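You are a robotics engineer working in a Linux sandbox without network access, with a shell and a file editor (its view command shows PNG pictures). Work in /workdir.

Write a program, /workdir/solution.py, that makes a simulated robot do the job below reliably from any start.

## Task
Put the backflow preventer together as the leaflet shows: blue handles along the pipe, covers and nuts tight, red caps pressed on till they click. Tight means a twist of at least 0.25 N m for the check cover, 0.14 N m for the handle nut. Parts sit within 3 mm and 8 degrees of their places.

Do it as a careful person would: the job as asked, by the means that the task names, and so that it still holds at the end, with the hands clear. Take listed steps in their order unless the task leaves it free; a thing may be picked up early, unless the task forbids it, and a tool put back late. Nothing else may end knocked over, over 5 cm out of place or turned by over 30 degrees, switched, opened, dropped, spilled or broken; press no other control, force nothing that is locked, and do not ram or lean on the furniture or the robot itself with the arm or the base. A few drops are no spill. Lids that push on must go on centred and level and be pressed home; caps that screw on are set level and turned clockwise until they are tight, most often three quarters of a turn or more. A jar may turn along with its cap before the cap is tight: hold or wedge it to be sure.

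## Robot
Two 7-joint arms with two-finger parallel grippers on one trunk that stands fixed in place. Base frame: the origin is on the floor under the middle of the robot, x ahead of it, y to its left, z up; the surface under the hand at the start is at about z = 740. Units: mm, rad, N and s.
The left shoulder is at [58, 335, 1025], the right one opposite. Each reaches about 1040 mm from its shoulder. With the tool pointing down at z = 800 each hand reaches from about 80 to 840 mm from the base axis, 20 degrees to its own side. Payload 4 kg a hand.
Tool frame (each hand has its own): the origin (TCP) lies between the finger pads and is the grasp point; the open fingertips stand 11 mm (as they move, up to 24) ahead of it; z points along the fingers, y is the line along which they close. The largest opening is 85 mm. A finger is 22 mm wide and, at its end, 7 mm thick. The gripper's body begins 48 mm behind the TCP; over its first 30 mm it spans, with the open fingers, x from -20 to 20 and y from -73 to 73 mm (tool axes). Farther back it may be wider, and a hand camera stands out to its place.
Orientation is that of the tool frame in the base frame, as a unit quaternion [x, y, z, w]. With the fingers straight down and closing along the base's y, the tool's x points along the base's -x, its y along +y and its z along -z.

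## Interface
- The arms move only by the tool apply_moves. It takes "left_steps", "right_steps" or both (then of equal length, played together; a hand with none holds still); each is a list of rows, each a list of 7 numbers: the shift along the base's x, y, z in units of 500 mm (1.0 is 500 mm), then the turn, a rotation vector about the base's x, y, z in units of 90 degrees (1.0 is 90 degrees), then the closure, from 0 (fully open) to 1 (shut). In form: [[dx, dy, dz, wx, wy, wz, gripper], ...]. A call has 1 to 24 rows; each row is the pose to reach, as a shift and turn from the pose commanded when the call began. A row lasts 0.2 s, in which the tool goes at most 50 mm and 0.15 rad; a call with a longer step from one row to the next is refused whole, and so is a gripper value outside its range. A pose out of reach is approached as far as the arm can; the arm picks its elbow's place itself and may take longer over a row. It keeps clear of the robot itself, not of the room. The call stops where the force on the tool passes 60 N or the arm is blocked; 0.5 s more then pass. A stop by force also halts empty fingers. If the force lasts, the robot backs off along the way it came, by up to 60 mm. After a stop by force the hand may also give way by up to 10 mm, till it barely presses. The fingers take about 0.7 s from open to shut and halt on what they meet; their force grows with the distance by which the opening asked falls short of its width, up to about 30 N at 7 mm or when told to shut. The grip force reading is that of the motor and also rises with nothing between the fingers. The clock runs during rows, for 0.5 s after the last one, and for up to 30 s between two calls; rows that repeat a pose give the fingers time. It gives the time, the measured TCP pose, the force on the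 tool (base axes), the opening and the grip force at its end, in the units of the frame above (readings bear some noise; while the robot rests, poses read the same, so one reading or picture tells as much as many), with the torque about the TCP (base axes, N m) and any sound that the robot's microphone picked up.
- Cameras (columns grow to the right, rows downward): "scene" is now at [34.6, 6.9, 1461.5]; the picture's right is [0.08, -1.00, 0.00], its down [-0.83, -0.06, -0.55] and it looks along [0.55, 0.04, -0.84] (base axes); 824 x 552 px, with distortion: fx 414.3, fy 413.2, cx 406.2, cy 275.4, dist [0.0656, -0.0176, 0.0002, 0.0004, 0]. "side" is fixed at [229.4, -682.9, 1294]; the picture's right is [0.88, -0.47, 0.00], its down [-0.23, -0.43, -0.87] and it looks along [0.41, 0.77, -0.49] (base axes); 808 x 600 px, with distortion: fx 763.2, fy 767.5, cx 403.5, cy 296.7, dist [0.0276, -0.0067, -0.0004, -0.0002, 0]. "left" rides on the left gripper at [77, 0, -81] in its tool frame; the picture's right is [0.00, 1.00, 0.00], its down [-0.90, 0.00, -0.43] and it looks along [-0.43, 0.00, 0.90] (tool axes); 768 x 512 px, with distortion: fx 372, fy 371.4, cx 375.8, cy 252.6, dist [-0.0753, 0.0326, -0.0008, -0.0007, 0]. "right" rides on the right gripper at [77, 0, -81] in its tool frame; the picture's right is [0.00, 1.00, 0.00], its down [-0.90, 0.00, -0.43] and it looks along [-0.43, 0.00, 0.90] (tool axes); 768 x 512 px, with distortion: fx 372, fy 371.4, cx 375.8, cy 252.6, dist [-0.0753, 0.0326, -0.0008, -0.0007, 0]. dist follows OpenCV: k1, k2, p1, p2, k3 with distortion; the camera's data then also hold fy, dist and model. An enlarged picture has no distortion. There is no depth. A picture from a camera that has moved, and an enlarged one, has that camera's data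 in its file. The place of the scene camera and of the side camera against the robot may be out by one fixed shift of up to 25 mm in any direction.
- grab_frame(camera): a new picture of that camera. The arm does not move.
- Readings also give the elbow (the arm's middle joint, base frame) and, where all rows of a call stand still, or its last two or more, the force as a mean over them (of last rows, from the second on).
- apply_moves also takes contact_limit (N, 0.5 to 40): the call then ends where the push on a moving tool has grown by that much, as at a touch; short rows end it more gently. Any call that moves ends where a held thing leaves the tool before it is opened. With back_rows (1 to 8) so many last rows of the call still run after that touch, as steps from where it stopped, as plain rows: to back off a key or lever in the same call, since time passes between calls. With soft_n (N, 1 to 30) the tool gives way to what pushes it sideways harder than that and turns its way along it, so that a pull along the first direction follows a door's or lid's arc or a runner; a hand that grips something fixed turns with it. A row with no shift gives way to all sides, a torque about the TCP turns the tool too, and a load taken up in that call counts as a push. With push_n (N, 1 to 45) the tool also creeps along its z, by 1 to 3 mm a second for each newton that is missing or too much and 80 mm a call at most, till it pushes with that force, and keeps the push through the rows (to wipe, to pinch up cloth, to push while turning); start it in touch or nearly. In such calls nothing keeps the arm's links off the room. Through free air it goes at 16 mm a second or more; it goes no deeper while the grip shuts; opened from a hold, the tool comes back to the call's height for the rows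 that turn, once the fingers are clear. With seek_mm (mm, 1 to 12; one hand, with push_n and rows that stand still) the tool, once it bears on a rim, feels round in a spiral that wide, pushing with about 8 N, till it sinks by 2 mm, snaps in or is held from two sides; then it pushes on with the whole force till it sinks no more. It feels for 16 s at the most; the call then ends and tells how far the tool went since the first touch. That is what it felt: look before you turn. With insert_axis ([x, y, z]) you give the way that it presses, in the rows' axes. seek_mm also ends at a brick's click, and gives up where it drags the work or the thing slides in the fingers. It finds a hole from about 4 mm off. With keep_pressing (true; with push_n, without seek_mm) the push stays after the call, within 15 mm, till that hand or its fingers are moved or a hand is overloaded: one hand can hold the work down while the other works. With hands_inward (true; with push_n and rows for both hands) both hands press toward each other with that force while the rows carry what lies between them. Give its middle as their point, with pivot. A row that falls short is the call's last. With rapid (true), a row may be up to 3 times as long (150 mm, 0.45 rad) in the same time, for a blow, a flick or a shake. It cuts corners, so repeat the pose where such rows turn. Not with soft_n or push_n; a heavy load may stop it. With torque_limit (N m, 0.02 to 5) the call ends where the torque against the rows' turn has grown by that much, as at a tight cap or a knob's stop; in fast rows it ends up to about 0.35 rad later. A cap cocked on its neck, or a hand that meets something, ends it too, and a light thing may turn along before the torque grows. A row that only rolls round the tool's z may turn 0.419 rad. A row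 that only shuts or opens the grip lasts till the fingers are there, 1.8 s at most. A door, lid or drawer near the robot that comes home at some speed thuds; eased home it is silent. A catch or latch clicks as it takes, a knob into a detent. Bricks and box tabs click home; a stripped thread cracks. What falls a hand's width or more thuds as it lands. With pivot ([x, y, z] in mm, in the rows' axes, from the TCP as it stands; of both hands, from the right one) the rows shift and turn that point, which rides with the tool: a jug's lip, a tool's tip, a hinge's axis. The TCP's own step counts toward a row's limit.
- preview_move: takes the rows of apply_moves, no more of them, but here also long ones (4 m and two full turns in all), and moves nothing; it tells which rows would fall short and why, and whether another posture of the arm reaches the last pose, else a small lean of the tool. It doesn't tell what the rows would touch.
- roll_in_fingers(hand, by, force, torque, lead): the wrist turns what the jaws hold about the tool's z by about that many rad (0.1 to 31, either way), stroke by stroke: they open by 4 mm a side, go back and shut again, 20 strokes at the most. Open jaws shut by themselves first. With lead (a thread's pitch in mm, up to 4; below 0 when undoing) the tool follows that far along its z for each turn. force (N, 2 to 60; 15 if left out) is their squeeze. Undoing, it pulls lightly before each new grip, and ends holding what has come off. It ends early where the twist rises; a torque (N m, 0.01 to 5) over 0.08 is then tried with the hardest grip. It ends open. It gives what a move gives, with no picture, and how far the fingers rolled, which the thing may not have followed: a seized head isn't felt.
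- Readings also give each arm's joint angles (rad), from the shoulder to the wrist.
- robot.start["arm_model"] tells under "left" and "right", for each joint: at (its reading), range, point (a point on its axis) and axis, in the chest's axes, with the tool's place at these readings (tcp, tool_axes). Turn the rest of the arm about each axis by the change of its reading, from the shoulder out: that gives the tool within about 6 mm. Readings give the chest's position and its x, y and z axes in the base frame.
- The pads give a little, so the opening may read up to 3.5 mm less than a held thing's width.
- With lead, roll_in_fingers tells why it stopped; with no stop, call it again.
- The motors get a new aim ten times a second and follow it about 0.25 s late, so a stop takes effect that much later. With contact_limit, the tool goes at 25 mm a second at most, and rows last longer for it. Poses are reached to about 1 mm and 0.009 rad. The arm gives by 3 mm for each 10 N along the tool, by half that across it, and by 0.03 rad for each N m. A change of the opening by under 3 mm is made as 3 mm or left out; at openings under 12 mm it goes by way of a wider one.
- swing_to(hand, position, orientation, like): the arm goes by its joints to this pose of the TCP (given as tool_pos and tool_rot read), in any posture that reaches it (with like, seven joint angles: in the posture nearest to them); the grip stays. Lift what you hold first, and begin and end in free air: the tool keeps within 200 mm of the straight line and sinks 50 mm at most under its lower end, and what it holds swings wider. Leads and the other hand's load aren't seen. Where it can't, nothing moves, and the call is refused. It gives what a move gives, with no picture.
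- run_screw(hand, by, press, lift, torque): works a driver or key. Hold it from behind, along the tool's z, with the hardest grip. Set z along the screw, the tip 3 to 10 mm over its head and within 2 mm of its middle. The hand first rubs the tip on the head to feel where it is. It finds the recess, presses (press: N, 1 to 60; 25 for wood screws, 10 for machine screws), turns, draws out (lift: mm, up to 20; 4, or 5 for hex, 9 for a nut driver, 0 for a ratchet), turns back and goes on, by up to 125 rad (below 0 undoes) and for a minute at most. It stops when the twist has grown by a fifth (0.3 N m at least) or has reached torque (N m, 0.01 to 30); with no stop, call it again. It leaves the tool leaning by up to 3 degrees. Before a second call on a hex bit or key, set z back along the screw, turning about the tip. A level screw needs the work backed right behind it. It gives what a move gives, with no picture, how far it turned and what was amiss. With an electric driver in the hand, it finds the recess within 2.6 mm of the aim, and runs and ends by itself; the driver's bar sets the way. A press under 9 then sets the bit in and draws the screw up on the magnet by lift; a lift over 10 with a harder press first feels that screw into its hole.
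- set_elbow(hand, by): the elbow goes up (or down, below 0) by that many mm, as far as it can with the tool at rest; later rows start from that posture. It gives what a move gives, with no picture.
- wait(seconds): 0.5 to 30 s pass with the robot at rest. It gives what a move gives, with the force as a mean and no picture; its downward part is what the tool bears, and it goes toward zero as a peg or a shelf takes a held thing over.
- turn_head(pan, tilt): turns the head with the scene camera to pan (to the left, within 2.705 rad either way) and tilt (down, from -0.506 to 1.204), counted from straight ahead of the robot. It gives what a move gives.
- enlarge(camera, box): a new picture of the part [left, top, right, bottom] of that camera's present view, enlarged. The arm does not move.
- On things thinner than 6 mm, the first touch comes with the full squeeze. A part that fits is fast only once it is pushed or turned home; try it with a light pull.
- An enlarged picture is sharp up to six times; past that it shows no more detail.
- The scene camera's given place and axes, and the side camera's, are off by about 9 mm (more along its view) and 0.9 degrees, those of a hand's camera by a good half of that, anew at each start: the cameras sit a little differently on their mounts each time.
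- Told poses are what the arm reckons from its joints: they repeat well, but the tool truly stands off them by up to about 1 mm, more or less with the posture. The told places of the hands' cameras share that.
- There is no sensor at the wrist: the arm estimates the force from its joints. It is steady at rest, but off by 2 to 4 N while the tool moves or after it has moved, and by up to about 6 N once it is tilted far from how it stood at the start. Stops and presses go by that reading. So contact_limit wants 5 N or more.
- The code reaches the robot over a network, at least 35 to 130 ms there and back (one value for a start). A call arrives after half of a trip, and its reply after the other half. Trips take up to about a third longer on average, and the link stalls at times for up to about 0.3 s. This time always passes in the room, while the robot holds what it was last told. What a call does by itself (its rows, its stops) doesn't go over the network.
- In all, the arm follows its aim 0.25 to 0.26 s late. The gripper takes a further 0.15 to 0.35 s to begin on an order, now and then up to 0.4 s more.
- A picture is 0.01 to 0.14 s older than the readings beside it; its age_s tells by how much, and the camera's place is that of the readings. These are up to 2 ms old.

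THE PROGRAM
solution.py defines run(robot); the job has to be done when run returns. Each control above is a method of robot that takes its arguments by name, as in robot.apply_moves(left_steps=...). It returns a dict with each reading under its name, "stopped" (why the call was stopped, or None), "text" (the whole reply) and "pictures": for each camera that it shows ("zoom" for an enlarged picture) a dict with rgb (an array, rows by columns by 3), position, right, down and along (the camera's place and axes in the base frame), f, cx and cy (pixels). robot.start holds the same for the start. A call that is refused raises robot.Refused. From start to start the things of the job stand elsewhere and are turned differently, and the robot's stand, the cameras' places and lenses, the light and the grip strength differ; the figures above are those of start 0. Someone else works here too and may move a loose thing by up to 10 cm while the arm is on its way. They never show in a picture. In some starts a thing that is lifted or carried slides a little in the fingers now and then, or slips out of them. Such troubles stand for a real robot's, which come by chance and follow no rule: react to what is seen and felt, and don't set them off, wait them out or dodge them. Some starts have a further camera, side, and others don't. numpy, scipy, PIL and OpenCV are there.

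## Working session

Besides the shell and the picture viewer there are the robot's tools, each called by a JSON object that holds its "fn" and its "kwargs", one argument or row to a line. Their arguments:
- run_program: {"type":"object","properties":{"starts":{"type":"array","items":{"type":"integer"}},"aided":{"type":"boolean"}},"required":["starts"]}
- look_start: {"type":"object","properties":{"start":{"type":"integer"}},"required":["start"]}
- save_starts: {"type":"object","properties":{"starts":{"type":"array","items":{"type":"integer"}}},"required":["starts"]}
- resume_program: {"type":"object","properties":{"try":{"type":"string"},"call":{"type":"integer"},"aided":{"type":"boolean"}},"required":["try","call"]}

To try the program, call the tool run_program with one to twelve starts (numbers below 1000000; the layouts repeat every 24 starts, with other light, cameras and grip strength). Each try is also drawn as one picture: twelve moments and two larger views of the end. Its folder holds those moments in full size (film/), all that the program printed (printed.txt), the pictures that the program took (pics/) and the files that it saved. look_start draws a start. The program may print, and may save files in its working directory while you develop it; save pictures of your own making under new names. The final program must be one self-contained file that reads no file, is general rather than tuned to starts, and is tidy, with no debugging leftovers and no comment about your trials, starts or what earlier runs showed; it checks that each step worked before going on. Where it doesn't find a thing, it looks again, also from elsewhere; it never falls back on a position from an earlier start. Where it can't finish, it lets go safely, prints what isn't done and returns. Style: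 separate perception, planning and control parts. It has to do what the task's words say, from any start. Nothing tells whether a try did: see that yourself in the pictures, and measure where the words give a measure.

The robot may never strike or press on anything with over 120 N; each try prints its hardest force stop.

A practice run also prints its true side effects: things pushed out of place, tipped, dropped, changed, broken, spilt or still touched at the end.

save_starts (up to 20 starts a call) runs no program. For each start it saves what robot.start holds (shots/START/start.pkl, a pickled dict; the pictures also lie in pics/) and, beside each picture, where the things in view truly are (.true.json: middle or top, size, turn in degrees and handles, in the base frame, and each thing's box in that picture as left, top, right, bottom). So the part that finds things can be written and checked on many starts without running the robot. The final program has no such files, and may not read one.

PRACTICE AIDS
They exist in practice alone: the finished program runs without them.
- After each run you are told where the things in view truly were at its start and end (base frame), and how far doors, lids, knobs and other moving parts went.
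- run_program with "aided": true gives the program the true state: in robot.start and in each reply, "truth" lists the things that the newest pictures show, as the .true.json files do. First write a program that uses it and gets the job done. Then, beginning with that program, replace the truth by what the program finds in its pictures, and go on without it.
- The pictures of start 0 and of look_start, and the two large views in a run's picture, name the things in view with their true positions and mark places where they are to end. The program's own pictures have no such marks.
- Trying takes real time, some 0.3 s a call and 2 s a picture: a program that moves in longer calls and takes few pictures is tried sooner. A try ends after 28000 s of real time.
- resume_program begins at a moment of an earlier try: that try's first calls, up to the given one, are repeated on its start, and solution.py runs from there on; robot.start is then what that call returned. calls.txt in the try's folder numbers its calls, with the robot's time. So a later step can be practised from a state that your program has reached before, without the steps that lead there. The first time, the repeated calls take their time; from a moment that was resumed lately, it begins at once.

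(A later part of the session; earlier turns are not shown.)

```bash
cd /workdir && cat src/62_look.py
```

```text
# ======================================================================================
# Control: getting about and looking
# ======================================================================================

class Lookout:
    """Moves the hands over the table, one at a time, and keeps the scene up to date from their cameras."""

    def __init__(self, robot):
        self.link, self.scene, self.surveys = Link(robot), Scene(), 0
        self.hands = [Hand(self.link, side) for side in ("left", "right")]
        self.reaches = [hand.reach for hand in self.hands]

    @property
    def calibrated(self):
        return all(hand.mount is not CAMERA_MOUNT for hand in self.hands)

    def go(self, hand, goal):
        """Moves the hand over all that is in its way; if the arm gets tangled, once more from its first posture."""
        def follow_route():
            hand.move(*route(hand.reach, self.scene.terrain(), hand.points, hand.aim, goal, hand.twist))

        with contextlib.suppress(Unreachable):
            follow_route()
            if not hand.tangled:
                return
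        with contextlib.suppress(Setback):
            self.unwind(hand)
        try:
            follow_route()
        except Unreachable:
            hand.reach.missed.append(goal)
            raise

    def park(self, hand):
        rest = parking_pose(hand.side)
        if length(hand.aim[:3, 3] - rest[:3, 3]) > 20:
            self.go(hand, rest)

    def unwind(self, hand):
        """Brings an arm that has run into its limits back to its parking pose and its first posture."""
        rest = parking_pose(hand.side)
        hand.play(hand.line(shifted(hand.aim, max(TALL - hand.aim[2, 3], 0) * UP)))
        hand.use("swing_to", position=rest[:3, 3].tolist(), like=[*hand.posture[:6], 0.0],
                 orientation=Rotation.from_matrix(rest[:3, :3]).as_quat().tolist())

    def travel(self, hand, goal):
        self.park(self.hands[hand is self.hands[0]])
        self.go(hand, goal)

    def survey(self):
        """Looks over the whole table, finds the body and maps the ground. Gives the views."""
        TAG[0] = "survey"  #DEV
        scene, views = self.scene, []
        for hand in self.hands:
            if not hand.load:
                hand.asked = 0.0
            own = []
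            for stop in survey_poses(hand.side, self.surveys):
                self.travel(hand, stop)
                own.append(hand.picture())
            hand.tint = np.median([table_tint(view.rgb) for view in own], 0)
            for view in own:
                view.tint = hand.tint
            views += own
        self.surveys += 1
        shape = sum((kind.shape.at(where[:3, 3], where[:3, :3]) for (kind, _), where in scene.fitted.items()), BODY)
        fit = find_body(Survey(views), shape, None if self.calibrated else MOUNT_DOUBT)
        say("survey body", fit.pose[:3, 3], np.degrees(heading(fit.pose[:3, 0])), fit.match)  #DEV
        if fit.match < 0.4:
            raise Missing("the body was not found")
        scene.body = fit.pose
        scene.ground = map_ground(Survey(views, scene.assembly()), scene.body)
        return views

    def take_stock(self, lost=None):
        """Finds the parts that are still to be fitted. Those of the lost kind are sought on the plate too."""
        scene, views = self.scene, self.survey()
        wanted = {kind: len(scene.free_places(kind)) for kind in LEAFLET}
        fallen = strays(lost, views, scene.assembly()) if lost else []
        fallen = [(rating, part) for rating, part in fallen if not scene.is_fitted(part)]
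        scene.loose = find_parts(Survey(views, scene.assembly()), scene.ground, wanted, scene.dismissed, fallen)
        say("stock", *["%s%s t%.0f r%.2f;" % (p.kind.name, p.middle.round(), np.degrees(p.tilt), p.rating) for p in scene.loose])  #DEV
        note(ground=(scene.ground.heights.astype(np.int16), scene.ground.bare), body=scene.body, loose=[(p.kind.name, p.pose) for p in scene.loose])  #DEV

    def look_round(self, hand, target, count, span, used=(), wide=False):
        """Close-ups of a point from so many sides, each after a wide view if that is asked for."""
        views = []
        for stop in viewpoints(hand.reach, self.scene.terrain(), target, count, hand.twist, used):
            self.travel(hand, stop)
            if wide:
                views.append(hand.picture())
            views.append(hand.close_up(target, span))
        if not views:
            raise Setback("there is no place to look from")
        return views

    def calibrate(self, hand, count):
        """Learns how the hand's camera sits on its mount, by looking at the body from all round."""
        TAG[0] = "calibrate"  #DEV
        scene = self.scene
        views = self.look_round(hand, apply(scene.body, (0, 0, 60)), count, 130, wide=True)
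        fit, mount = fit_mount(views, scene.body, scene.assembly()[1:])
        say("calibrate", hand.side, fit.pose[:3, 3], np.degrees(rotvec_of(fit.pose[:3, :3])), "match %.2f" % fit.match, (inverse(CAMERA_MOUNT) @ mount)[:3, 3], np.degrees(rotvec_of((inverse(CAMERA_MOUNT) @ mount)[:3, :3])))  #DEV
        if fit.match < 0.35:
            raise Missing("the body is not where it was")
        scene.body, hand.mount = fit.pose, mount

    def inspect(self, hand, kind, near, hiders):
        """The part that close-ups show near a point, and those close-ups."""
        views = []
        for count in (2, 1):
            views += self.look_round(hand, near, count, 2 * kind.radius + 50, views)
            part = find_near(kind, views, near, hiders)
            say("inspect", kind.name, part.middle, "moved", part.middle - near, "foot %.1f tilt %.1f match %.2f out %.2f" % (part.foot, np.degrees(part.tilt), part.match, standing_out(part, views)))  #DEV
            note(what="inspect", kind=kind.name, pose=part.pose, views=len(views))  #DEV
            if part.match > 0.5 and part.tilt < 0.02:
                break
        return part, views

    def check_load(self, hand):
        """Measures how the part sits in the hand, and gives the picture."""
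        if not hand.pinching:
            raise Missing(f"the {hand.load.kind.name} is not in the hand")
        view = hand.close_up(apply(hand.pose, hand.load.middle), 90)
        if hand.hold.squeeze < 10:
            hand.taken, found = follow_load(hand.taken, hand.hold, view)
            say("load", hand.load.kind.name, "shift %s turn %s match %.2f" % (found.pose[:3, 3] - hand.load.pose[:3, 3], np.degrees(rotvec_of(found.pose[:3, :3] @ hand.load.pose[:3, :3].T)).round(1), found.match))  #DEV
            note(what="load", kind=hand.load.kind.name, pose=hand.pose @ found.pose)  #DEV
            trusted = found.match > (RING_MATCH if hand.hold is WALL_PINCH else 0.25)
            hand.load = found if trusted else Part(found.kind, hand.load.pose, found.match)
        return view

    def check_body(self, hand, views=()):
        """Measures where the body stands, from a new wide view and any others from the same place.
        Where the camera has only a glimpse of it, a poor fit tells nothing."""
        scene, wide = self.scene, hand.picture()
        hiders = scene.assembly()[1:] + ([(hand.load.kind.shape, hand.pose @ hand.load.pose)] if hand.load else [])
        fit = refit_body(scene.body, [wide, *views], hiders)
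        glimpse = wide.shows(apply(scene.body, BODY.vertices)).mean() < 0.15
        say("body", fit.pose[:3, 3] - scene.body[:3, 3], np.degrees(rotvec_of(fit.pose[:3, :3] @ scene.body[:3, :3].T)), "z %.2f seen %.2f match %.2f" % (fit.pose[2, 3], wide.shows(apply(scene.body, BODY.vertices)).mean(), fit.match))  #DEV
        note(what="body", kind="body", pose=fit.pose)  #DEV
        if glimpse and (fit.match < 0.5 or apart(fit.pose, scene.body) > 3):
            return
        if fit.match < 0.38:
            raise Missing("the body is not where it was")
        scene.body = pose(fit.pose[:3, 3], turn(heading(fit.pose[:3, 0]) * UP))

    def check_stack(self, hand, place):
        """Looks once more at the parts fitted at a place. Gives the kinds that no longer seem to sit there."""
        TAG[0] = "stack"  #DEV
        scene, amiss = self.scene, []
        kinds = [kind for kind in LEAFLET if (kind, place) in scene.fitted]
        if kinds:
            views = self.look_round(hand, apply(scene.body, (*place, 88)), 2, 90)
            self.check_body(hand, views[-1:])
        for kind in kinds:
            part = fit_at_place(kind, scene.body @ pose((*place, kind.home)), views, scene.assembly((kind, place)))
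            report(part, scene.body, place)  #DEV
            if not sits_home(part, scene.body, place):
                amiss.append(kind)
        return amiss

    def check_place(self, hand, kind, place):
        """The part as it is seen at its place: from where the hand is, and if in doubt from elsewhere too."""
        scene = self.scene
        hiders, where = scene.assembly(without=(kind, place)), scene.body @ pose((*place, kind.home))
        middle = apply(where, kind.middle)
        if length(hand.pose[:3, 3] - middle) < 110:
            part = fit_at_place(kind, where, [hand.close_up(middle, 2 * kind.radius + 40)], hiders)
            report(part, scene.body, place)  #DEV
            if sits_home(part, scene.body, place) and part.match > 0.45 and kind is not GASKET:
                return part
        found, views = self.inspect(hand, kind, middle + 3 * UP, hiders)
        part = fit_at_place(kind, where, views, hiders)
        report(part, scene.body, place), report(found, scene.body, place)  #DEV
        at_place, elsewhere = (one.match * (0.1 + colour_share(one, views, hiders)) for one in (part, found))
        return found if elsewhere > 1.1 * at_place else part
```

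```bash
cd /workdir && cat src/64_handle.py
```

```text
# ======================================================================================
# Control: handling the body and the parts
# ======================================================================================

class Fitter(Lookout):
    """Takes parts and fits them, by sight and by feel."""

    def __init__(self, robot):
        super().__init__(robot)
        self.tried = []             # the tool's poses in grips that have failed
        self.slips = []             # the kind and place of a screwed part, for each time the fingers slipped round it

    def slide_body(self, hand, shift):
        """Drags the body over the table, with a finger in each of its chambers."""
        TAG[0] = "slide"  #DEV
        tool = slide_grip(hand.reach, self.scene.body, shift)[1]
        hand.asked = 72.0
        self.travel(hand, tool @ pose(-42 * UP))
        self.check_body(hand)
        tool = slide_grip(hand.reach, self.scene.body, shift)[1]
        if hand.feel(tool[:3, 3] - hand.pose[:3, 3], 8, 4) > 8:
            raise Setback("the fingers did not enter the chambers")
        hand.grip(0)
        held, way = inverse(hand.pose) @ self.scene.body, unit(shift)
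        if hand.opening > 45:
            hand.play(hand.line(shifted(hand.aim, 5 * UP), shifted(hand.aim, 5 * UP + shift + 14 * way), step=2.5))
            hand.play([shifted(hand.aim, -16 * way - 5 * UP)] * 3)
            body = hand.pose @ held
            self.scene.body = pose((*body[:2, 3], TABLE), turn(heading(body[:3, 0]) * UP))
        hand.grip(72)
        hand.move(hand.aim @ pose(-45 * UP))

    def pick(self, hand, part, grip, views):
        """Takes the part, after a last look at it from just above."""
        hand.asked = grip.opening
        self.tried.append(grip.pose)
        self.travel(hand, grip.approach)
        view = hand.close_up(part.middle, 2 * part.kind.radius + 40)
        here = refit(grip.part, [view], shift=0.7)
        grip.part = refit(grip.part, [*views, view])
        say("last look match %.2f all %.2f" % (here.match, grip.part.match), grip.part.middle - part.middle)  #DEV
        note(what="last", kind=part.kind.name, pose=grip.part.pose)  #DEV
        if here.match < min(0.5 * part.match, 0.3) or apart(grip.pose, self.tried[-1]) > 30:
            raise Setback(f"the {part.kind.name} has moved")
        hand.adjust(shifted(grip.approach, 3 * UP * (grip.hold is WALL_PINCH)))
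        idle = hand.reading("wrist_force")[2]
        if grip.hold is WALL_PINCH:
            hand.feel(grip.pose[:3, 3] + 3 * UP - hand.pose[:3, 3], step=4)
            hand.feel(-6 * UP, 5, 0.7)
        elif hand.feel(grip.pose[:3, 3] - hand.pose[:3, 3], step=3) > 2.5:
            raise Setback(f"the fingers met something beside the {part.kind.name}")
        hand.grip(grip.hold.width - grip.hold.squeeze)
        if not hand.pinching or hand.opening > grip.hold.width + 3:
            raise Setback(f"the fingers did not close on the {part.kind.name} as planned")
        self.lift(hand, part, grip, idle)
        self.tried.pop()

    def lift(self, hand, part, grip, idle):
        """Lifts the part and sees how it sits in the hand. idle is the upward force on the empty tool.
        A ring that brings its peg along, and so the board, is let down again."""
        off = (inverse(hand.pose) @ grip.pose)[:3, 3] * (1, grip.hold is WALL_PINCH, 1)
        if hand.feel(25 * UP, 15, 3) > 5 and hand.pinching:
            raise Setback(f"the {part.kind.name} is stuck")
        hand.load = hand.taken = expected = Part(part.kind, pose(off) @ inverse(grip.tool))
        hand.hold, weight = grip.hold, idle - hand.reading("wrist_force")[2]
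        if on_peg(part):
            self.scene.pegs.append((rod(part.kind.radius - 3, -12, 1), pose(part.middle)))
        view = self.check_load(hand)
        if grip.hold is WALL_PINCH and on_peg(part) and hand.opening > FLAT_RING:
            if weight > 3.8 or fit_load(expected, WALL_PINCH, view).match < RING_MATCH + 0.03:
                hand.load = None
                hand.feel(-25 * UP, 9, 3)
                raise Setback("the gasket has not come off its peg")
        self.scene.loose.remove(part)
        if hand.ring_swung:
            raise Setback("the gasket has swung round in the fingers")

    def lower(self, hand, by):
        """Lowers the load by so much, or till it touches. Gives the distance left."""
        left = hand.feel(-by * UP)
        if not hand.pinching:
            raise Missing(f"the {hand.load.kind.name} has slipped from the hand")
        return left

    def release(self, hand):
        """Opens the fingers and draws back. Gives the part as it was let go."""
        part = Part(hand.load.kind, hand.pose @ hand.load.pose)
        hand.grip(hand.hold.width + 8)
        hand.load = None
        hand.move(hand.aim @ pose(-30 * UP), step=8)
        return part

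    def lay_down(self, hand, setting=None):
        """Sets the load on the table; with no plan, on the best spot that there is for it."""
        scene, load = self.scene, hand.load
        TAG[0] = "lay " + load.kind.name  #DEV
        if setting is None:
            terrain = scene.terrain()
            spots = free_spots(self.reaches, self.hands.index(hand), scene, terrain, hand.pose[:3, 3])
            settings = (laying_down(hand.reach, terrain, spots, load.kind, hand.hold, load.pose, tilt, slack)
                        for slack in (4, 15) for tilt in (0, load.kind.safe_tilt, np.pi / 2))
            setting = next((setting for setting in settings if setting.target is not None), None)
        if setting is None:
            raise Setback(f"there is no spot for the {load.kind.name}")
        self.travel(hand, shifted(setting.target, (setting.drop + 15) * UP) @ inverse(load.pose))
        hand.feel(-15.5 * UP)
        scene.loose.append(self.release(hand))

    def line_up(self, hand, target, height, allowance):
        """Brings the load right over its place at this height; target is its pose there in the body's frame.
        The allowance shifts it along the line of sight, along which the camera measures least well."""
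        for _ in range(3):
            self.check_body(hand, [self.check_load(hand)])
            tool = hand.pose
            sight = level(heading(tool[:3, :3] @ (hand.load.middle - hand.mount[:3, 3])))
            part = shifted(self.scene.body @ target, (height - target[2, 3]) * UP + allowance * sight)
            askew = angle_between(hand.load.pose[:3, 2], -UP)
            if askew > hand.hold.pitch + 0.03:
                raise Setback(f"the {hand.load.kind.name} has turned in the fingers")
            goal = part @ inverse(hand.load.pose)
            if hand.load.kind.tight:
                goal = pose(part[:3, 3] - hand.aim[:3, :3] @ hand.load.pose[:3, 3], hand.aim[:3, :3])
            say("correct", goal[:3, 3] - tool[:3, 3], np.degrees(rotvec_of(goal[:3, :3] @ tool[:3, :3].T)))  #DEV
            hand.adjust(goal)
            if length((goal - tool)[:3, 3]) < 2:
                return

    def insert(self, hand, setting):
        """Carries the load to its place and lowers it as far as it goes by a light push."""
        scene, kind = self.scene, hand.load.kind
        target, hover = inverse(scene.body) @ setting.target, kind.entry + 6

        def over(height):
            return shifted(scene.body @ target, (height - kind.rest) * UP) @ inverse(hand.load.pose)

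        def short():
            return (hand.pose @ hand.load.pose)[2, 3] - scene.body[2, 3] - kind.rest - setting.drop

        if hand.load.tilt < 1.85:
            self.travel(hand, hand.reach.pulled_in(righted(over(135), 1.1)))
            self.check_body(hand)
        self.travel(hand, hand.reach.pulled_in(over(145 if kind is GASKET else max(hover, 118))))
        self.check_body(hand)
        if hand.ring_swung:
            raise Setback("the gasket has swung round in the fingers")
        upright = hand.load.tilt > 2.7 and kind not in (SPRING, GASKET)
        for attempt, allowance in enumerate((0, 0, 0, 0) if upright else (0, 1.3, -1.3, 2.6, -2.6)):
            hand.move(over(hover), step=15)
            self.line_up(hand, target, hover, allowance)
            self.lower(hand, short() + (1.5 if setting.drop == 0 else 0))
            say("lowered short %.2f" % short(), (inverse(scene.body) @ hand.pose @ hand.load.pose)[:2, 3] - setting.place)  #DEV
            if short() > kind.snag and upright:
                if attempt < 2:
                    self.wiggle(hand)
                else:
                    hand.push(9, seek_mm=2.5)
                say("eased short %.2f" % short())  #DEV
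            if short() < kind.snag:
                return
        raise Setback(f"the {kind.name} does not go in")

    def wiggle(self, hand):
        """Turns the load to and fro under a light push, so that it slips past an edge or finds its square."""
        pivot = hand.pose[:3, :3] @ hand.load.pose[:3, 3]
        turns = [0.04, 0.08, 0.12, 0.08, 0.04, 0, -0.04, -0.08, -0.12, -0.08, -0.04, 0, 0, 0]
        hand.play([pose(hand.aim[:3, 3], turn(by * UP) @ hand.aim[:3, :3]) for by in turns],
                  push_n=6, insert_axis=[0, 0, -1], pivot=pivot.tolist())

    def stand_over(self, hand, place, height, opening, lines):
        """Brings the empty hand upright over a place, its fingertips at this height, closing along one of the lines."""
        scene, reach = self.scene, hand.reach
        tools = [scene.body @ pose((*place, height + fingertip(opening)), tool_rot(line - np.pi / 2)) for line in lines]
        tool = min(tools, key=lambda tool: min(reach.strain(tool), 1e3) + 3 * abs(reach.twist(tool) - hand.twist))
        local = inverse(scene.body) @ tool
        hand.asked = opening
        self.travel(hand, tool)
        self.check_body(hand)
        hand.adjust(scene.body @ local)

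    def click_cap(self, hand, place):
        """Presses a cap with the closed fingertips, ever harder till it clicks. Tells whether it is on."""
        self.stand_over(hand, place, CAP.rest + 28, 0, np.radians(np.arange(0, 360, 15)))
        touched = hand.feel(-19 * UP, 5) > 0
        for force in (20, 32, 45) if touched else ():
            hand.push(force)
            say("cap top %.2f" % (hand.pose[2, 3] - fingertip(0) - self.scene.body[2, 3]), self.link.sounds)  #DEV
            if any("snap" in sound or "click" in sound for sound in self.link.sounds):
                break
        self.withdraw(hand)
        return touched

    def withdraw(self, hand):
        """Lifts the empty hand, and opens it for a look at the work."""
        hand.move(shifted(hand.aim, 35 * UP), step=10)
        hand.grip(60)

    def straddle(self, hand, part, place, height):
        """Puts the open fingers on either side of a threaded part whose underside is at this height."""
        hold, body = part.kind.holds[0], self.scene.body
        tips = hold.floor + 1 + max(height - (4 if part.kind is NUT else 0), part.kind.home)
        upright = tool_rot(yaw_and_lean(hand.aim[:3, :3])[0])
        hand.adjust(pose(apply(body, (*place, tips + fingertip(hold.width))), upright))

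    def regrip(self, hand, part, place):
        """Brings the open fingers round a threaded part, in line with its flats."""
        kind, local = part.kind, inverse(self.scene.body) @ part.pose
        self.stand_over(hand, place, local[2, 3] + 2 * kind.middle[2] + 8, kind.holds[0].width + 12,
                        heading(local[:3, 0]) + np.radians(FLATS))
        self.straddle(hand, part, place, local[2, 3])

    def screw_down(self, hand, part, place):
        """Turns the part between the fingers clockwise, following it down. Tells whether it got tight.
        Well more than the twist needed is asked for, and less of a margin where the fingers can't give that."""
        kind, text = part.kind, ""
        height, hand.load = (inverse(self.scene.body) @ part.pose)[2, 3], None
        while height > kind.home - 6 and "torque asked" not in text and "on nothing" not in text:
            if text:
                self.straddle(hand, part, place, height)
            torque = kind.tight * max(1.8 - 0.3 * self.slips.count((kind, place)), 1.25)
            text = hand.use("roll_in_fingers", by=7.5, force=25, torque=torque, lead=kind.lead)
            hand.asked = max(hand.opening, kind.holds[0].width + 8)
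            rolled = sum(map(float, re.findall(r"fingers rolled: ([\d.]+)", text)))
            height -= max(rolled, 2) * kind.lead / (2 * np.pi)
            if "torque asked" not in text and height < kind.home + (1 if rolled < 7.4 else -2):
                self.slips.append((kind, place))
            say("rolled %.1f height %.1f tips %.2f" % (rolled, height, hand.pose[2, 3] - fingertip(kind.holds[0].width) - self.scene.body[2, 3]))  #DEV
        self.withdraw(hand)
        return "torque asked" in text

    def unscrew(self, hand, part, place):
        """Backs off a part that has jammed on its thread."""
        kind = part.kind
        depth = max(kind.rest - (inverse(self.scene.body) @ part.pose)[2, 3], 0)
        self.regrip(hand, part, place)
        hand.use("roll_in_fingers", by=-min(3 + 2 * np.pi * depth / kind.lead, 30), force=40, lead=-kind.lead)
        hand.grip(kind.holds[0].width + 10)
        self.withdraw(hand)

    def shed_ring(self, hand, ring, place):
        """A ring may cling to the finger within it. Then it is pressed on the seat while that finger passes outside.
        ring is the part as it was pinched, in the tool's frame."""
        guess = Part(GASKET, shifted(ring.pose, np.sign(ring.middle[1]) * (hand.opening - 7) / 2 * Y))
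        for _ in range(3):
            view = hand.close_up(apply(hand.pose, ring.middle), 90)
            found = fit_load(guess, WALL_PINCH, view)
            seen = Part(GASKET, hand.pose @ found.pose)
            say("cling match %.2f colour %.2f" % (found.match, colour_share(seen, [view], ())))  #DEV
            if found.match * colour_share(seen, [view], ()) < 0.2:
                return
            out = level(heading(apply(hand.pose, fingertip(0) * UP) - seen.middle))
            hand.adjust(shifted(hand.pose, apply(self.scene.body, (*place, 114)) + 10 * out - seen.middle))
            hand.feel(-29 * UP, 8)
            hand.move(hand.aim @ pose(-40 * UP), step=8)

    def work_gasket(self, hand, place, part):
        """Centres a ring that hangs on its seat between the fingers, and presses it down round the seat.
        A side that hangs beside the chamber is first pushed in and drawn up over the rim."""
        def tips_to(height, opening):
            return (self.scene.body[2, 3] + height + fingertip(opening) - hand.pose[2, 3]) * UP

        ring = Part(GASKET, inverse(self.scene.body) @ part.pose)
        line = heading(ring.middle - (*place, 0) + 20 * ring.pose[:3, 2] * np.sign(ring.pose[2, 2]))
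        stages = [(74, 54), (81, 48), (84.5, 45)]
        for way, first in ((line, 0 if ring.foot < 81.5 else 2), (line + np.pi / 2, 2)):
            self.stand_over(hand, place, 102, 72, [way, way + np.pi])
            for height, opening in stages[first:]:
                hand.feel(tips_to(height, opening), 8, 3)
                hand.grip(opening)
                hand.close_up(apply(self.scene.body, (*place, 88)), 85)  #DEV
            hand.grip(52)
            hand.move(shifted(hand.aim, tips_to(101, 38.5)), step=8)
            hand.grip(38.5)
            hand.feel(tips_to(86.5, 38.5), 9)
            say("pressed gasket left %.2f" % tips_to(86.5, 38.5)[2])  #DEV
            hand.close_up(apply(self.scene.body, (*place, 88)), 85)  #DEV
            self.withdraw(hand)
```

```bash
cd /workdir && cat src/66_job.py && grep -n "def route" -A60 src/42_plan.py && grep -n "def viewpoints" -A30 src/42_plan.py && grep -n "def survey_poses" -A16 src/42_plan.py && grep -n "def parking_pose" -A6 src/42_plan.py
```

```text
# ======================================================================================
# Control: the job
# ======================================================================================

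class Job(Fitter):
    """Goes through the leaflet's steps in order, and checks each part before it takes the next."""

    def __init__(self, robot):
        super().__init__(robot)
        self.stale = True           # whether the scene has to be surveyed anew
        self.doubts = set()         # the kinds and places of parts that may or may not be there
        self.verified = set()       # the places that have been looked over since the last part was brought
        self.baffled = []           # the arms that found no way to take a part, each with where that part was

    def get_ready(self, kind):
        """Finds the body, draws it within reach, calibrates the cameras on it, and finds the parts."""
        scene = self.scene
        if self.calibrated:
            self.take_stock(lost=kind)
        else:
            self.survey()
        chambers_open = len(scene.free_places(POPPET)) == len(CHAMBERS)
        shift = plan_slide(self.reaches, scene) if chambers_open else np.zeros(3)
        say("slide", shift)  #DEV
        if shift.any():
            hand = min(self.hands, key=lambda hand: slide_grip(hand.reach, scene.body, shift)[0])
            self.calibrate(hand, 3)
            self.slide_body(hand, shift)
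        if shift.any() or not scene.loose:
            for hand in sorted(self.hands, key=lambda hand: hand.aim[2, 3]):
                self.calibrate(hand, 5)
            self.take_stock()
        self.stale = False

    def secure(self, hand, kind, place, fast=False):
        """Looks at a place, and presses or turns the part there till it is home. Tells whether one is seen."""
        scene, fast = self.scene, fast or not (kind is CAP or kind.tight)
        scene.loose = [part for part in scene.loose if not (part.kind is kind and blocks(part, scene.body, place))]
        scene.fitted[kind, place] = pose((*place, kind.home))
        try:
            for attempt in range(6):
                part = self.check_place(hand, kind, place)
                home = (fast or attempt == 5) and sits_home(part, scene.body, place)
                if home or attempt == 5 or not convincing(part) or not is_started(part, scene.body, place):
                    break
                if kind is GASKET:
                    self.work_gasket(hand, place, part)
                elif kind is CAP:
                    fast = self.click_cap(hand, place)
                elif fast:
                    self.unscrew(hand, part, place)
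                    fast = False
                else:
                    self.regrip(hand, part, place)
                    fast = self.screw_down(hand, part, place)
        finally:
            del scene.fitted[kind, place]
        if home and not fast:
            print(f"A {kind.name} sits at its place, but may not be tight.")
        if home:
            scene.fitted[kind, place] = inverse(scene.body) @ part.pose if kind.tight else pose((*place, kind.home))
        elif convincing(part):
            print(f"A {kind.name} does not sit right and has to be taken again.")
            scene.loose.insert(0, part)
        self.doubts.discard((kind, place))
        return convincing(part)

    def nearest_hand(self, place):
        above = pose(apply(self.scene.body, (*place, 150)), DOWN)
        return max(self.hands, key=lambda hand: hand.reach.spare(above))

    def verify(self, place):
        """Makes sure that what has been fitted at a place is still there, before more goes on top of it."""
        scene = self.scene
        if place in self.verified or any(blocks(part, scene.body, place) for part in scene.loose):
            return
        amiss = self.check_stack(self.nearest_hand(place), place)
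        self.verified.add(place)
        for kind in amiss:
            del scene.fitted[kind, place]
            self.doubts.add((kind, place))
        if amiss:
            raise Setback(f"the {amiss[0].name} is no longer seen at its place")

    def advance(self, kind):
        """Takes one part of this kind to its place, or to a spot from which that can be done."""
        scene = self.scene
        if not scene.parts(kind):
            raise Missing(f"no {kind.name} was found")
        seen, arm, place = assign(self.reaches, scene, kind, self.baffled)
        hand = self.hands[arm]
        if blocks(seen, scene.body, place):
            self.doubts.add((kind, place))
        TAG[0] = kind.name; say("=====", kind.name, hand.side, place, seen.middle.round(), self.link.readings["time"], "real %.0f" % (time.time() - T0))  #DEV
        hand.asked = 40.0
        part, views = self.inspect(hand, kind, seen.middle, scene.assembly())
        scene.loose.remove(seen)
        in_vain = failures(part, self.tried) + 2 * sum(length(point - part.middle) < 15 for _, point in self.baffled)
        if not convincing(part) or scene.is_fitted(part) or in_vain > 3 + 3 * dismissals(part, scene.dismissed):
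            scene.dismissed.append(seen)
            raise Missing(f"the {kind.name} is not where it was seen")
        scene.loose.append(part)
        grip, setting = plan_transfer(self.reaches, arm, scene, part, place, self.tried)
        if grip is None:
            self.baffled.append((hand.reach, part.middle))
            raise Setback(f"there is no way to take the {kind.name}")
        say("plan", grip.family[1:], "w", grip.hold.width, "cost %.1f lean %.0f" % (grip.cost, np.degrees(angle_between(grip.pose[:3, 2], -UP))), "->", setting.place or setting.target[:3, 3], "cost %.1f drop %.1f lean %.0f" % (setting.cost, setting.drop, np.degrees(angle_between((setting.target @ grip.tool)[:3, 2], -UP))))  #DEV
        self.pick(hand, part, grip, views)
        if not setting.place:
            return self.lay_down(hand, setting)
        self.doubts.add((kind, place))
        self.verified.clear()
        self.link.sounds.clear()
        self.insert(hand, setting)
        if kind.tight:
            hand.push(6)
            tight = self.screw_down(hand, Part(kind, scene.body @ pose((*place, kind.rest))), place)
        else:
            load = hand.load
            self.release(hand)
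            if kind is GASKET:
                self.shed_ring(hand, load, place)
            hand.grip(60)
        if not self.secure(hand, kind, place, kind.tight and tight):
            self.doubts.add((kind, place))
            raise Missing(f"the {kind.name} is not seen at its place")

    def recover(self):
        """Leaves both hands empty and clear of everything."""
        for hand in self.hands:
            try:
                if hand.load and hand.pinching:
                    hand.move(hand.reach.pulled_in(shifted(hand.aim, 30 * UP * (hand.aim[2, 3] < TALL - 60))), step=8)
                    self.lay_down(hand)
                elif hand.aim[2, 3] < TALL - 60:
                    self.stale |= bool(hand.load)
                    hand.load = None
                    hand.grip(hand.opening + 8)
                    hand.move(hand.reach.pulled_in(hand.aim @ pose(-30 * UP)), step=8)
            except Setback as setback:
                print(f"While clearing the {hand.side} hand: {setback}")
                self.stale = True
                with contextlib.suppress(Setback):
                    self.unwind(hand)
            if not hand.pinching:
                hand.load = None

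    def work_on(self, kind):
        """Does the next thing that is due for the parts of this kind."""
        if any(hand.load for hand in self.hands):
            raise Setback("a hand still holds a part")
        if self.stale:
            self.get_ready(kind)
        places = self.scene.free_places(kind)
        for place in places:
            if (kind, place) in self.doubts:
                if not self.secure(self.nearest_hand(place), kind, place):
                    self.verify(place)
                return
        for place in places if kind is COVER else ():
            self.verify(place)
        self.advance(kind)

    def run(self):
        attempts = {kind: len(kind.places) + 16 for kind in LEAFLET}
        while kind := next((kind for kind in LEAFLET if self.scene.free_places(kind)), None):
            if GO_ON: kind = next((k for k in LEAFLET if self.scene.free_places(k) and attempts[k] and k.name not in SKIP), kind)  #DEV
            if kind.name in SKIP: break  #DEV
            if not attempts[kind]:
                break
            attempts[kind] -= 1
            try:
                self.work_on(kind)
            except (Setback, ValueError, cv2.error) as setback:
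                print(f"Setback at the {kind.name}s: {setback}")
                if not isinstance(setback, Setback): import traceback; say(traceback.format_exc())  #DEV
                say("SETBACK", kind.name, type(setback).__name__, setback)  #DEV
                self.stale |= isinstance(setback, Missing) or not isinstance(setback, Setback)
                self.recover()
        with contextlib.suppress(Setback):
            self.recover()
            for hand in self.hands:
                self.park(hand)
        counts = {kind.name: len(self.scene.free_places(kind)) for kind in LEAFLET}
        left = [f"{count} {name}(s)" for name, count in counts.items() if count]
        print("Not fitted: " + ", ".join(left) if left else "The backflow preventer is put together.")


def run(robot):
    Job(robot).run()
74:def route(reach, terrain, points, start, goal, twist):
75-    """Poses from start to goal, like a string pulled taut over what these points of the tool would touch."""
76-    way = [start, *map(reach.pulled_in, between(start, goal, 17, 0.06, reach.laps(start, goal, twist))[:-1]), goal]
77-    for _ in range(2):
78-        heights = np.array([min(p[2, 3] + max(25 - terrain.gap(p, points, 12), 0), TALL + 70) for p in way])
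79-        for _ in range(len(way) ** 2):
80-            heights[1:-1] = np.maximum(heights[1:-1], (heights[:-2] + heights[2:]) / 2)
81-        way = [reach.pulled_in(shifted(p, (z - p[2, 3]) * UP)) if z > p[2, 3] + 1 else p for p, z in zip(way, heights)]
82-    way = way[:-1:2] + way[-1:]
83-    return way[way[0] is start:] + ([] if way[-1] is goal else [way[-1], goal])
84-
85-
86-def viewpoint(target, azimuth, elevation, distance):
87-    """The tool's pose from which the camera sees the target a little above the middle of its picture."""
88-    rot = turn(azimuth * UP) @ turn((np.pi / 2 - CAMERA_PITCH - elevation) * Y) @ DOWN
89-    return pose(target - rot @ apply(CAMERA_MOUNT, distance * unit(np.array([0, -0.1, 1]))), rot)
90-
91-
92-def viewpoints(reach, terrain, target, count, twist, used=()):
93-    """So many poses to look at the target from, unlike each other and unlike the views used so far."""
94-    options = []
95-    for azimuth, elevation, distance in itertools.product(range(0, 360, 20), (40, 52, 64.5, 77), (190, 250, 320)):
96-        tool = viewpoint(target, np.radians(azimuth), np.radians(elevation), distance)
97-        strain = reach.strain(tool)
98-        if strain < np.inf and terrain.gap(tool, np.vstack([HAND_POINTS, finger_points(60)]), 12) > 20:
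99-            sight = apply(tool, CAMERA_MOUNT[:3, 3]) - target
100-            hidden = terrain.gap(pose(target), np.outer(np.linspace(0.2, 1, 25), sight)) < 0
101-            options.append((strain / 6 + distance / 80 + ((elevation - 60) / 25) ** 2 + 3 * hidden
102-                            + 0.15 * abs(reach.twist(tool) - twist), unit(sight), tool))
103-    sights, chosen = [unit(view.eye - target) for view in used], []
104-    for _ in range(count if options else 0):
105-        _, sight, tool = min(options, key=lambda option: option[0] + sum(
106-            4 * np.exp(-(angle_between(option[1], other) / 0.5) ** 2) for other in sights))
107-        sights.append(sight)
108-        chosen.append(tool)
109-    chosen.sort(key=reach.twist)
110-    return chosen[::-1] if chosen and 2 * twist > reach.twist(chosen[0]) + reach.twist(chosen[-1]) else chosen
111-
112-
113-def survey_poses(side, round_number):
114-    """Poses high over one side of the table. Each round looks from other places."""
115-    shift = np.array([(0, 0), (-25, 70), (20, -60)][round_number % 3])
116-    rows = (230, 500) if side == "left" else (-30, -310)
117-    stops = [(420, 5), (560, 20), (720, 28)]
118-    return [pose((*(shift + (x, y)).clip((410, -400), (720, 520)), 1010), tool_rot(np.pi, -np.radians(lean) * Y))
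119-            for y, order in zip(rows, (1, -1)) for x, lean in stops[::order]]
120-
121-
122-def parking_pose(side):
123-    return pose((400, 470 if side == "left" else -450, 1000), tool_rot(np.pi))
124-
125-
126-# ---- Bringing the body within reach
127-
128-def reach_margin(reaches, body):
129-    """How well the body's places can be reached from above: each by some hand, and each pair by one hand each."""
130-    spare = {place: [reach.spare(pose(apply(body, (*place, 150)), DOWN)) for reach in reaches]
131-             for place in COCKS + CHAMBERS + STEMS}
132-    shared = min(max(min(spare[a][0], spare[b][1]), min(spare[a][1], spare[b][0])) for a, b in (CHAMBERS, STEMS))
133-    return 3 * min(min(map(max, spare.values())), 25) + min(shared, 25)
134-
92:def viewpoints(reach, terrain, target, count, twist, used=()):
93-    """So many poses to look at the target from, unlike each other and unlike the views used so far."""
94-    options = []
95-    for azimuth, elevation, distance in itertools.product(range(0, 360, 20), (40, 52, 64.5, 77), (190, 250, 320)):
96-        tool = viewpoint(target, np.radians(azimuth), np.radians(elevation), distance)
97-        strain = reach.strain(tool)
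98-        if strain < np.inf and terrain.gap(tool, np.vstack([HAND_POINTS, finger_points(60)]), 12) > 20:
99-            sight = apply(tool, CAMERA_MOUNT[:3, 3]) - target
100-            hidden = terrain.gap(pose(target), np.outer(np.linspace(0.2, 1, 25), sight)) < 0
101-            options.append((strain / 6 + distance / 80 + ((elevation - 60) / 25) ** 2 + 3 * hidden
102-                            + 0.15 * abs(reach.twist(tool) - twist), unit(sight), tool))
103-    sights, chosen = [unit(view.eye - target) for view in used], []
104-    for _ in range(count if options else 0):
105-        _, sight, tool = min(options, key=lambda option: option[0] + sum(
106-            4 * np.exp(-(angle_between(option[1], other) / 0.5) ** 2) for other in sights))
107-        sights.append(sight)
108-        chosen.append(tool)
109-    chosen.sort(key=reach.twist)
110-    return chosen[::-1] if chosen and 2 * twist > reach.twist(chosen[0]) + reach.twist(chosen[-1]) else chosen
111-
112-
113-def survey_poses(side, round_number):
114-    """Poses high over one side of the table. Each round looks from other places."""
115-    shift = np.array([(0, 0), (-25, 70), (20, -60)][round_number % 3])
116-    rows = (230, 500) if side == "left" else (-30, -310)
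117-    stops = [(420, 5), (560, 20), (720, 28)]
118-    return [pose((*(shift + (x, y)).clip((410, -400), (720, 520)), 1010), tool_rot(np.pi, -np.radians(lean) * Y))
119-            for y, order in zip(rows, (1, -1)) for x, lean in stops[::order]]
120-
121-
122-def parking_pose(side):
113:def survey_poses(side, round_number):
114-    """Poses high over one side of the table. Each round looks from other places."""
115-    shift = np.array([(0, 0), (-25, 70), (20, -60)][round_number % 3])
116-    rows = (230, 500) if side == "left" else (-30, -310)
117-    stops = [(420, 5), (560, 20), (720, 28)]
118-    return [pose((*(shift + (x, y)).clip((410, -400), (720, 520)), 1010), tool_rot(np.pi, -np.radians(lean) * Y))
119-            for y, order in zip(rows, (1, -1)) for x, lean in stops[::order]]
120-
121-
122-def parking_pose(side):
123-    return pose((400, 470 if side == "left" else -450, 1000), tool_rot(np.pi))
124-
125-
126-# ---- Bringing the body within reach
127-
128-def reach_margin(reaches, body):
129-    """How well the body's places can be reached from above: each by some hand, and each pair by one hand each."""
122:def parking_pose(side):
123-    return pose((400, 470 if side == "left" else -450, 1000), tool_rot(np.pi))
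124-
125-
126-# ---- Bringing the body within reach
127-
128-def reach_margin(reaches, body):
```

```bash
cd /workdir && cat src/00_dev.py devrun.py devresume.py mk.sh final.py dv.py; grep -n "leant on" -B6 -A6 runs/044_start208/say.txt | cut -c1-260
```

```text
import time, pickle, json, sys
LOG=[]; TAG=['']
def say(*a): print(*a,file=open('say.txt','a'))
def note(**k): LOG[-1].setdefault('fits',[]).append(k)
import numpy as np
np.set_printoptions(precision=2, suppress=True, linewidth=200)
def trace(link,control,arguments,reply):
    link.n=getattr(link,'n',0)+1
    r=link.readings
    if control in ('grab_frame','enlarge'): return
    hs=[h for h in ('left','right') if h+'_steps' in arguments or arguments.get('hand')==h]
    extra=[l[:330].replace('the force on the tool changed by as much as was asked; the commanded pose now lies on the row\'s line, as far along as the tool got','TOUCH') for l in reply['text'].split('\n') if not l.startswith(('left_','right_','chest','head pan','time')) and 'joints allow' not in l]
    opt=' '.join('%s=%s'%(k[:7],len(v) if k.endswith('steps') else (np.round(v,2).tolist() if not isinstance(v,(str,bool)) else v)) for k,v in arguments.items())
    say('  .%d'%link.n,r['time'],control[:5].replace('apply',''),opt,*['%s F%s T%s o%s/%s e%d q%s'%(r[h+'_tool_pos'],r[h+'_wrist_force'],r[h+'_torque'][2],r[h+'_opening'],r[h+'_finger_force'],r[h+'_elbow'][2],[round(r[h+'_joint angles'][k],1) for k in (2,4,5,6)]) for h in hs or (['left','right'] if control=='wait' else [])],*extra)
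def keep(hand,pic,box):
    pic={k:v for k,v in pic.items() if k!='truth'}; pic['rgb']=cv2.imencode('.jpg',np.asarray(pic['rgb'])[...,::-1],[1,97,cv2.IMWRITE_JPEG_SAMPLING_FACTOR,cv2.IMWRITE_JPEG_SAMPLING_FACTOR_444])[1]
    h=hand.side
    LOG.append(dict(n=hand.link.n,tag=TAG[0],cam=h,box=box,pic=pic,mount=hand.mount,tint=hand.tint,state={k:v for k,v in hand.link.readings.items() if k.startswith(h)}))
def save():
    for k in range(0,len(LOG),60): pickle.dump(LOG[k:k+60],open('log%02d.pkl'%(k//60),'wb'))
def load_log(f):
    import glob
    return [l for p in sorted(glob.glob(f'/workdir/runs/{f}/log*.pkl')) for l in pickle.load(open(p,'rb'))]
SKIP=(); GO_ON=True; T0=time.time()
def report(part,body,place):
    l=inverse(body)@part.pose
    say('  at place',part.kind.name,l[:3,3]-[*place,part.kind.home],'tilt %.1f yaw %.0f match %.2f'%(np.degrees(angle_between(l[:3,2],UP)),np.degrees(heading(l[:3,0])),part.match),'HOME' if sits_home(part,body,place) else 'no')
    note(what='place',kind=part.kind.name,pose=part.pose)
def run(robot):
    try: Job(robot).run()
    except Exception: import traceback; say(traceback.format_exc()); print("EXC")
    finally: save()
class Proxy:
    def __init__(s,robot,start): s._r=robot; s.start=start
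    def __getattr__(s,k): return getattr(s._r,k)
def resumed(robot,run_name,n,done,extra=()):
    s0=pickle.load(open('/workdir/shots/0/start.pkl','rb')); L=[l for l in load_log(run_name) if l['n']<=n]
    start={**s0,**{k:v for k,v in robot.start.items() if k!='pictures'}}; start['pictures']={}
    for h in ('left','right'):
        pic=dict([l for l in L if l['cam']==h and l['box'] is None][0]['pic']); pic['rgb']=np.ascontiguousarray(cv2.imdecode(pic['rgb'],1)[...,::-1]); start['pictures'][h]=pic
    job=Job(Proxy(robot,start)); K={k.name:k for k in LEAFLET}; sc=job.scene
    for hand in job.hands:
        l=[l for l in L if l['cam']==hand.side][-1]; hand.mount,hand.tint=l['mount'],l['tint']; hand.posture=np.array(s0[hand.side+'_joint angles'])
    F=[f for l in L for f in l.get('fits',[])]; f=[f for f in F if 'ground' in f][-1]
    sc.body=f['body']; sc.ground=Ground(np.float32(f['ground'][0]),None,f['ground'][1]); sc.loose=[Part(K[k],p) for k,p in f['loose'] if k not in done]
    for k,pl in [(K[k],pl) for k in done for pl in K[k].places]+[(K[k],pl) for k,pl in extra]: sc.fitted[k,pl]=pose((*pl,k.home))
    sc.pegs=[(rod(K[f["kind"]].radius-3,-12,1),pose(Part(K[f['kind']],f['pose']).middle)) for f in F if f.get('what')=='last' and on_peg(Part(K[f['kind']],f['pose']))]
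    return job
def run(robot):
    try: trial(robot)
    except Exception: import traceback; say(traceback.format_exc()); print("EXC")
    finally: save()
#!/bin/bash
cat src/[0-9]*.py "$@" > solution.py; python3 -m py_compile solution.py
import glob,re,ast
t=''.join(open(f).read() for f in sorted(glob.glob('/workdir/src/[1-9]*.py')))
t=''.join(l for l in t.splitlines(True) if '#DEV' not in l)
open('/workdir/final_solution.py','w').write(t)
for k,l in enumerate(t.split('\n')):
    if len(l)>120: print('long',k+1,l.strip()[:110])
tree=ast.parse(t)
names={n.name for n in ast.walk(tree) if isinstance(n,(ast.FunctionDef,ast.ClassDef))}|{x.id for n in tree.body if isinstance(n,ast.Assign) for g in n.targets for x in ast.walk(g) if isinstance(x,ast.Name)}
for n in sorted(names):
    if len(re.findall(r'\b%s\b'%n,t))<2 and not n.startswith('__'): print('unused',n)
for w in ('say(','note(','TAG','SKIP','GO_ON','keep(','trace(','report(','time.','open('):
    if w in t: print('leftover',w)
print(len(t.split('\n')),'lines')
"""development helpers (new core)"""
import pickle, sys, glob, json, time, os
os.environ['OPENBLAS_NUM_THREADS']='1'
import numpy as np, cv2
from mont import mont
for f in sorted(glob.glob('/workdir/src/[1-9]*.py')): exec(compile(open(f).read(),f,'exec'))
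np.set_printoptions(precision=2, suppress=True, linewidth=170)
def logview(l,mount=None):
    st,h=l['state'],l['cam']; pic=dict(l['pic'])
    if mount is None: mount=l.get('mount',CAMERA_MOUNT)
    if pic['rgb'].ndim<3: pic['rgb']=np.ascontiguousarray(cv2.imdecode(pic['rgb'],1)[...,::-1])
    return View(pic,pose(st[h+'_tool_pos'],Rotation.from_quat(st[h+'_tool_rot']).as_matrix()),mount,st[h+'_opening'])
def draw(view,items,scale=1,spacing=5,crop=False):
    im=cv2.resize(view.rgb[...,::-1],None,fx=scale,fy=scale,interpolation=cv2.INTER_CUBIC)
    for k,(shape,T) in enumerate(items):
        e,s=shape.outline(apply(inverse(T),view.pose[:3,3]),spacing/view.focal[0]/scale)
        P=apply(T,shape.on_edges(e,s)[0]); P=P[apply(inverse(view.pose),P)[:,2]>5]
        for u in (view.project(P)+.5)*scale-.5:
            if abs(u).max()<5000: cv2.circle(im,tuple(int(round(v*16)) for v in u),10,[(0,255,0),(255,0,255),(0,255,255),(255,255,0)][k%4],-1,cv2.LINE_AA,4)
    if crop:
        c=view.project(apply(items[0][1],items[0][0].vertices))*scale; lo,hi=c.min(0),c.max(0); m=(lo+hi)/2; r=max((hi-lo)[1],(hi-lo)[0]/1.5)*.58*crop
        im=cv2.warpAffine(im,np.array([[1,0,-m[0]+1.5*r],[0,1,-m[1]+r]])*(150/r),(450,300),flags=cv2.INTER_CUBIC)
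    return im
def load(f): return [l for p in sorted(glob.glob(f'/workdir/runs/{f}/log*.pkl')) for l in pickle.load(open(p,'rb'))]
_tint={}
def logview(l,mount=None,tint=None):
    st,h=l['state'],l['cam']; pic=dict(l['pic'])
    if mount is None: mount=l.get('mount',CAMERA_MOUNT)
    if pic['rgb'].ndim<3: pic['rgb']=np.ascontiguousarray(cv2.imdecode(pic['rgb'],1)[...,::-1])
    if tint is None: tint=l['tint'] if l.get('tint') is not None else table_tint(pic['rgb'])
    return View(pic,pose(st[h+'_tool_pos'],Rotation.from_quat(st[h+'_tool_rot']).as_matrix()),mount,tint,st[h+'_opening'])
KINDS={k.name:k for k in LEAFLET}
def mapim(m,lo=0,hi=1): return cv2.cvtColor(np.uint8(255*rise(np.float32(m),lo,hi))[::-1,::-1],cv2.COLOR_GRAY2BGR)
356-  .377 645.2  left_st=23 [582.6, 449.7, 848.7] F[-1.5, -1.1, 1.8] T0.03 o40.3/0.1 e1354 q[0.2, -0.5, 0.8, -1.8]
357-inspect spring [587.2  454.19 748.39] moved [-1.74 10.21 -2.55] foot 740.3 tilt 88.6 match 0.72 out 0.28
358-  .379 651.1  left_st=23 [583.0, 441.0, 849.2] F[0.2, -0.6, 0.8] T-0.09 o40.3/0.1 e1354 q[-0.3, 0.4, 0.8, 0.2]
359-  .380 655.1  left_st=17 [584.8, 436.4, 849.0] F[-0.6, -0.3, 2.1] T-0.03 o40.3/0.0 e1328 q[-0.7, 0.8, 0.9, 1.6]
360-inspect spring [587.45 454.25 747.96] moved [-1.49 10.27 -2.98] foot 740.1 tilt 90.4 match 0.73 out 0.31
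361-plan (-60, 28, 2) w 15.5 cost 16.0 lean 30 -> (42, 0) cost 25.6 drop 2.8 lean 60
362:  .382 659.9  left_st=12 [589.2, 483.6, 806.8] F[-0.6, -0.6, 2.6] T0.06 o25.5/0.1 e1225 q[-0.8, 0.2, 1.1, 1.8] the left upper arm leant on something, up to 99 N hardest press of base, trunk or arm so far: 96 N stops so far: 1 stopped in row 11 (left hand):
363-  .383 662.0  left_st=4 [588.8, 483.4, 959.1] F[0.9, 0.3, 1.8] T-0.2 o25.1/0.1 e1291 q[-0.8, 0.1, 1.4, 1.7] hardest press of base, trunk or arm so far: 96 N stops so far: 1
364-  .384 667.6 swing hand=left positio=[400.0, 470.0, 1000.0] like=[-0.36, 0.58, -0.91, 1.43, 0.46, 1.35, 0.0] orienta=[1.0, -0.0, 0.0, 0.0] [399.7, 470.2, 1000.1] F[-0.1, -0.7, 1.7] T-0.02 o25.5/0.1 e1435 q[-0.5, 0.1, 1.2, 0.3] hardest press of base, trunk 
365:  .385 672.1  left_st=17 [585.7, 483.1, 817.5] F[-0.5, -0.3, 3.3] T0.06 o25.5/0.1 e1232 q[-0.8, 0.2, 1.1, 1.7] the left upper arm leant on something, up to 95 N hardest press of base, trunk or arm so far: 96 N stops so far: 2 stopped in row 15 (left hand):
366-SETBACK spring Unreachable stopped in row 15 (left hand): the arm was blocked (upper arm on something outside); the commanded pose is now the measured one
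367-  .386 673.3  left_st=2 [585.7, 483.1, 817.5] F[-0.4, -0.4, 3.3] T0.06 o33.4/0.1 e1232 q[-0.8, 0.2, 1.1, 1.7] hardest press of base, trunk or arm so far: 96 N stops so far: 2
368-  .387 675.0  left_st=6 [583.5, 497.4, 844.3] F[0.3, -0.6, 2.4] T-0.12 o33.4/0.0 e1243 q[-0.8, 0.2, 1.2, 1.8] hardest press of base, trunk or arm so far: 96 N stops so far: 2
369-===== spring left (42, 0) [587. 454. 748.] 675.0 real 919
370-  .388 677.0  left_st=7 [585.0, 466.5, 845.6] F[-0.2, 1.2, 1.9] T-0.11 o40.3/0.1 e1317 q[-0.5, 0.4, 1.0, 1.3] hardest press of base, trunk or arm so far: 96 N stops so far: 2
371-  .390 682.3  left_st=23 [591.4, 461.9, 845.8] F[1.0, -0.1, 2.8] T-0.02 o40.3/0.1 e1297 q[0.0, -0.2, 1.2, -0.6] hardest press of base, trunk or arm so far: 96 N stops so far: 2
```

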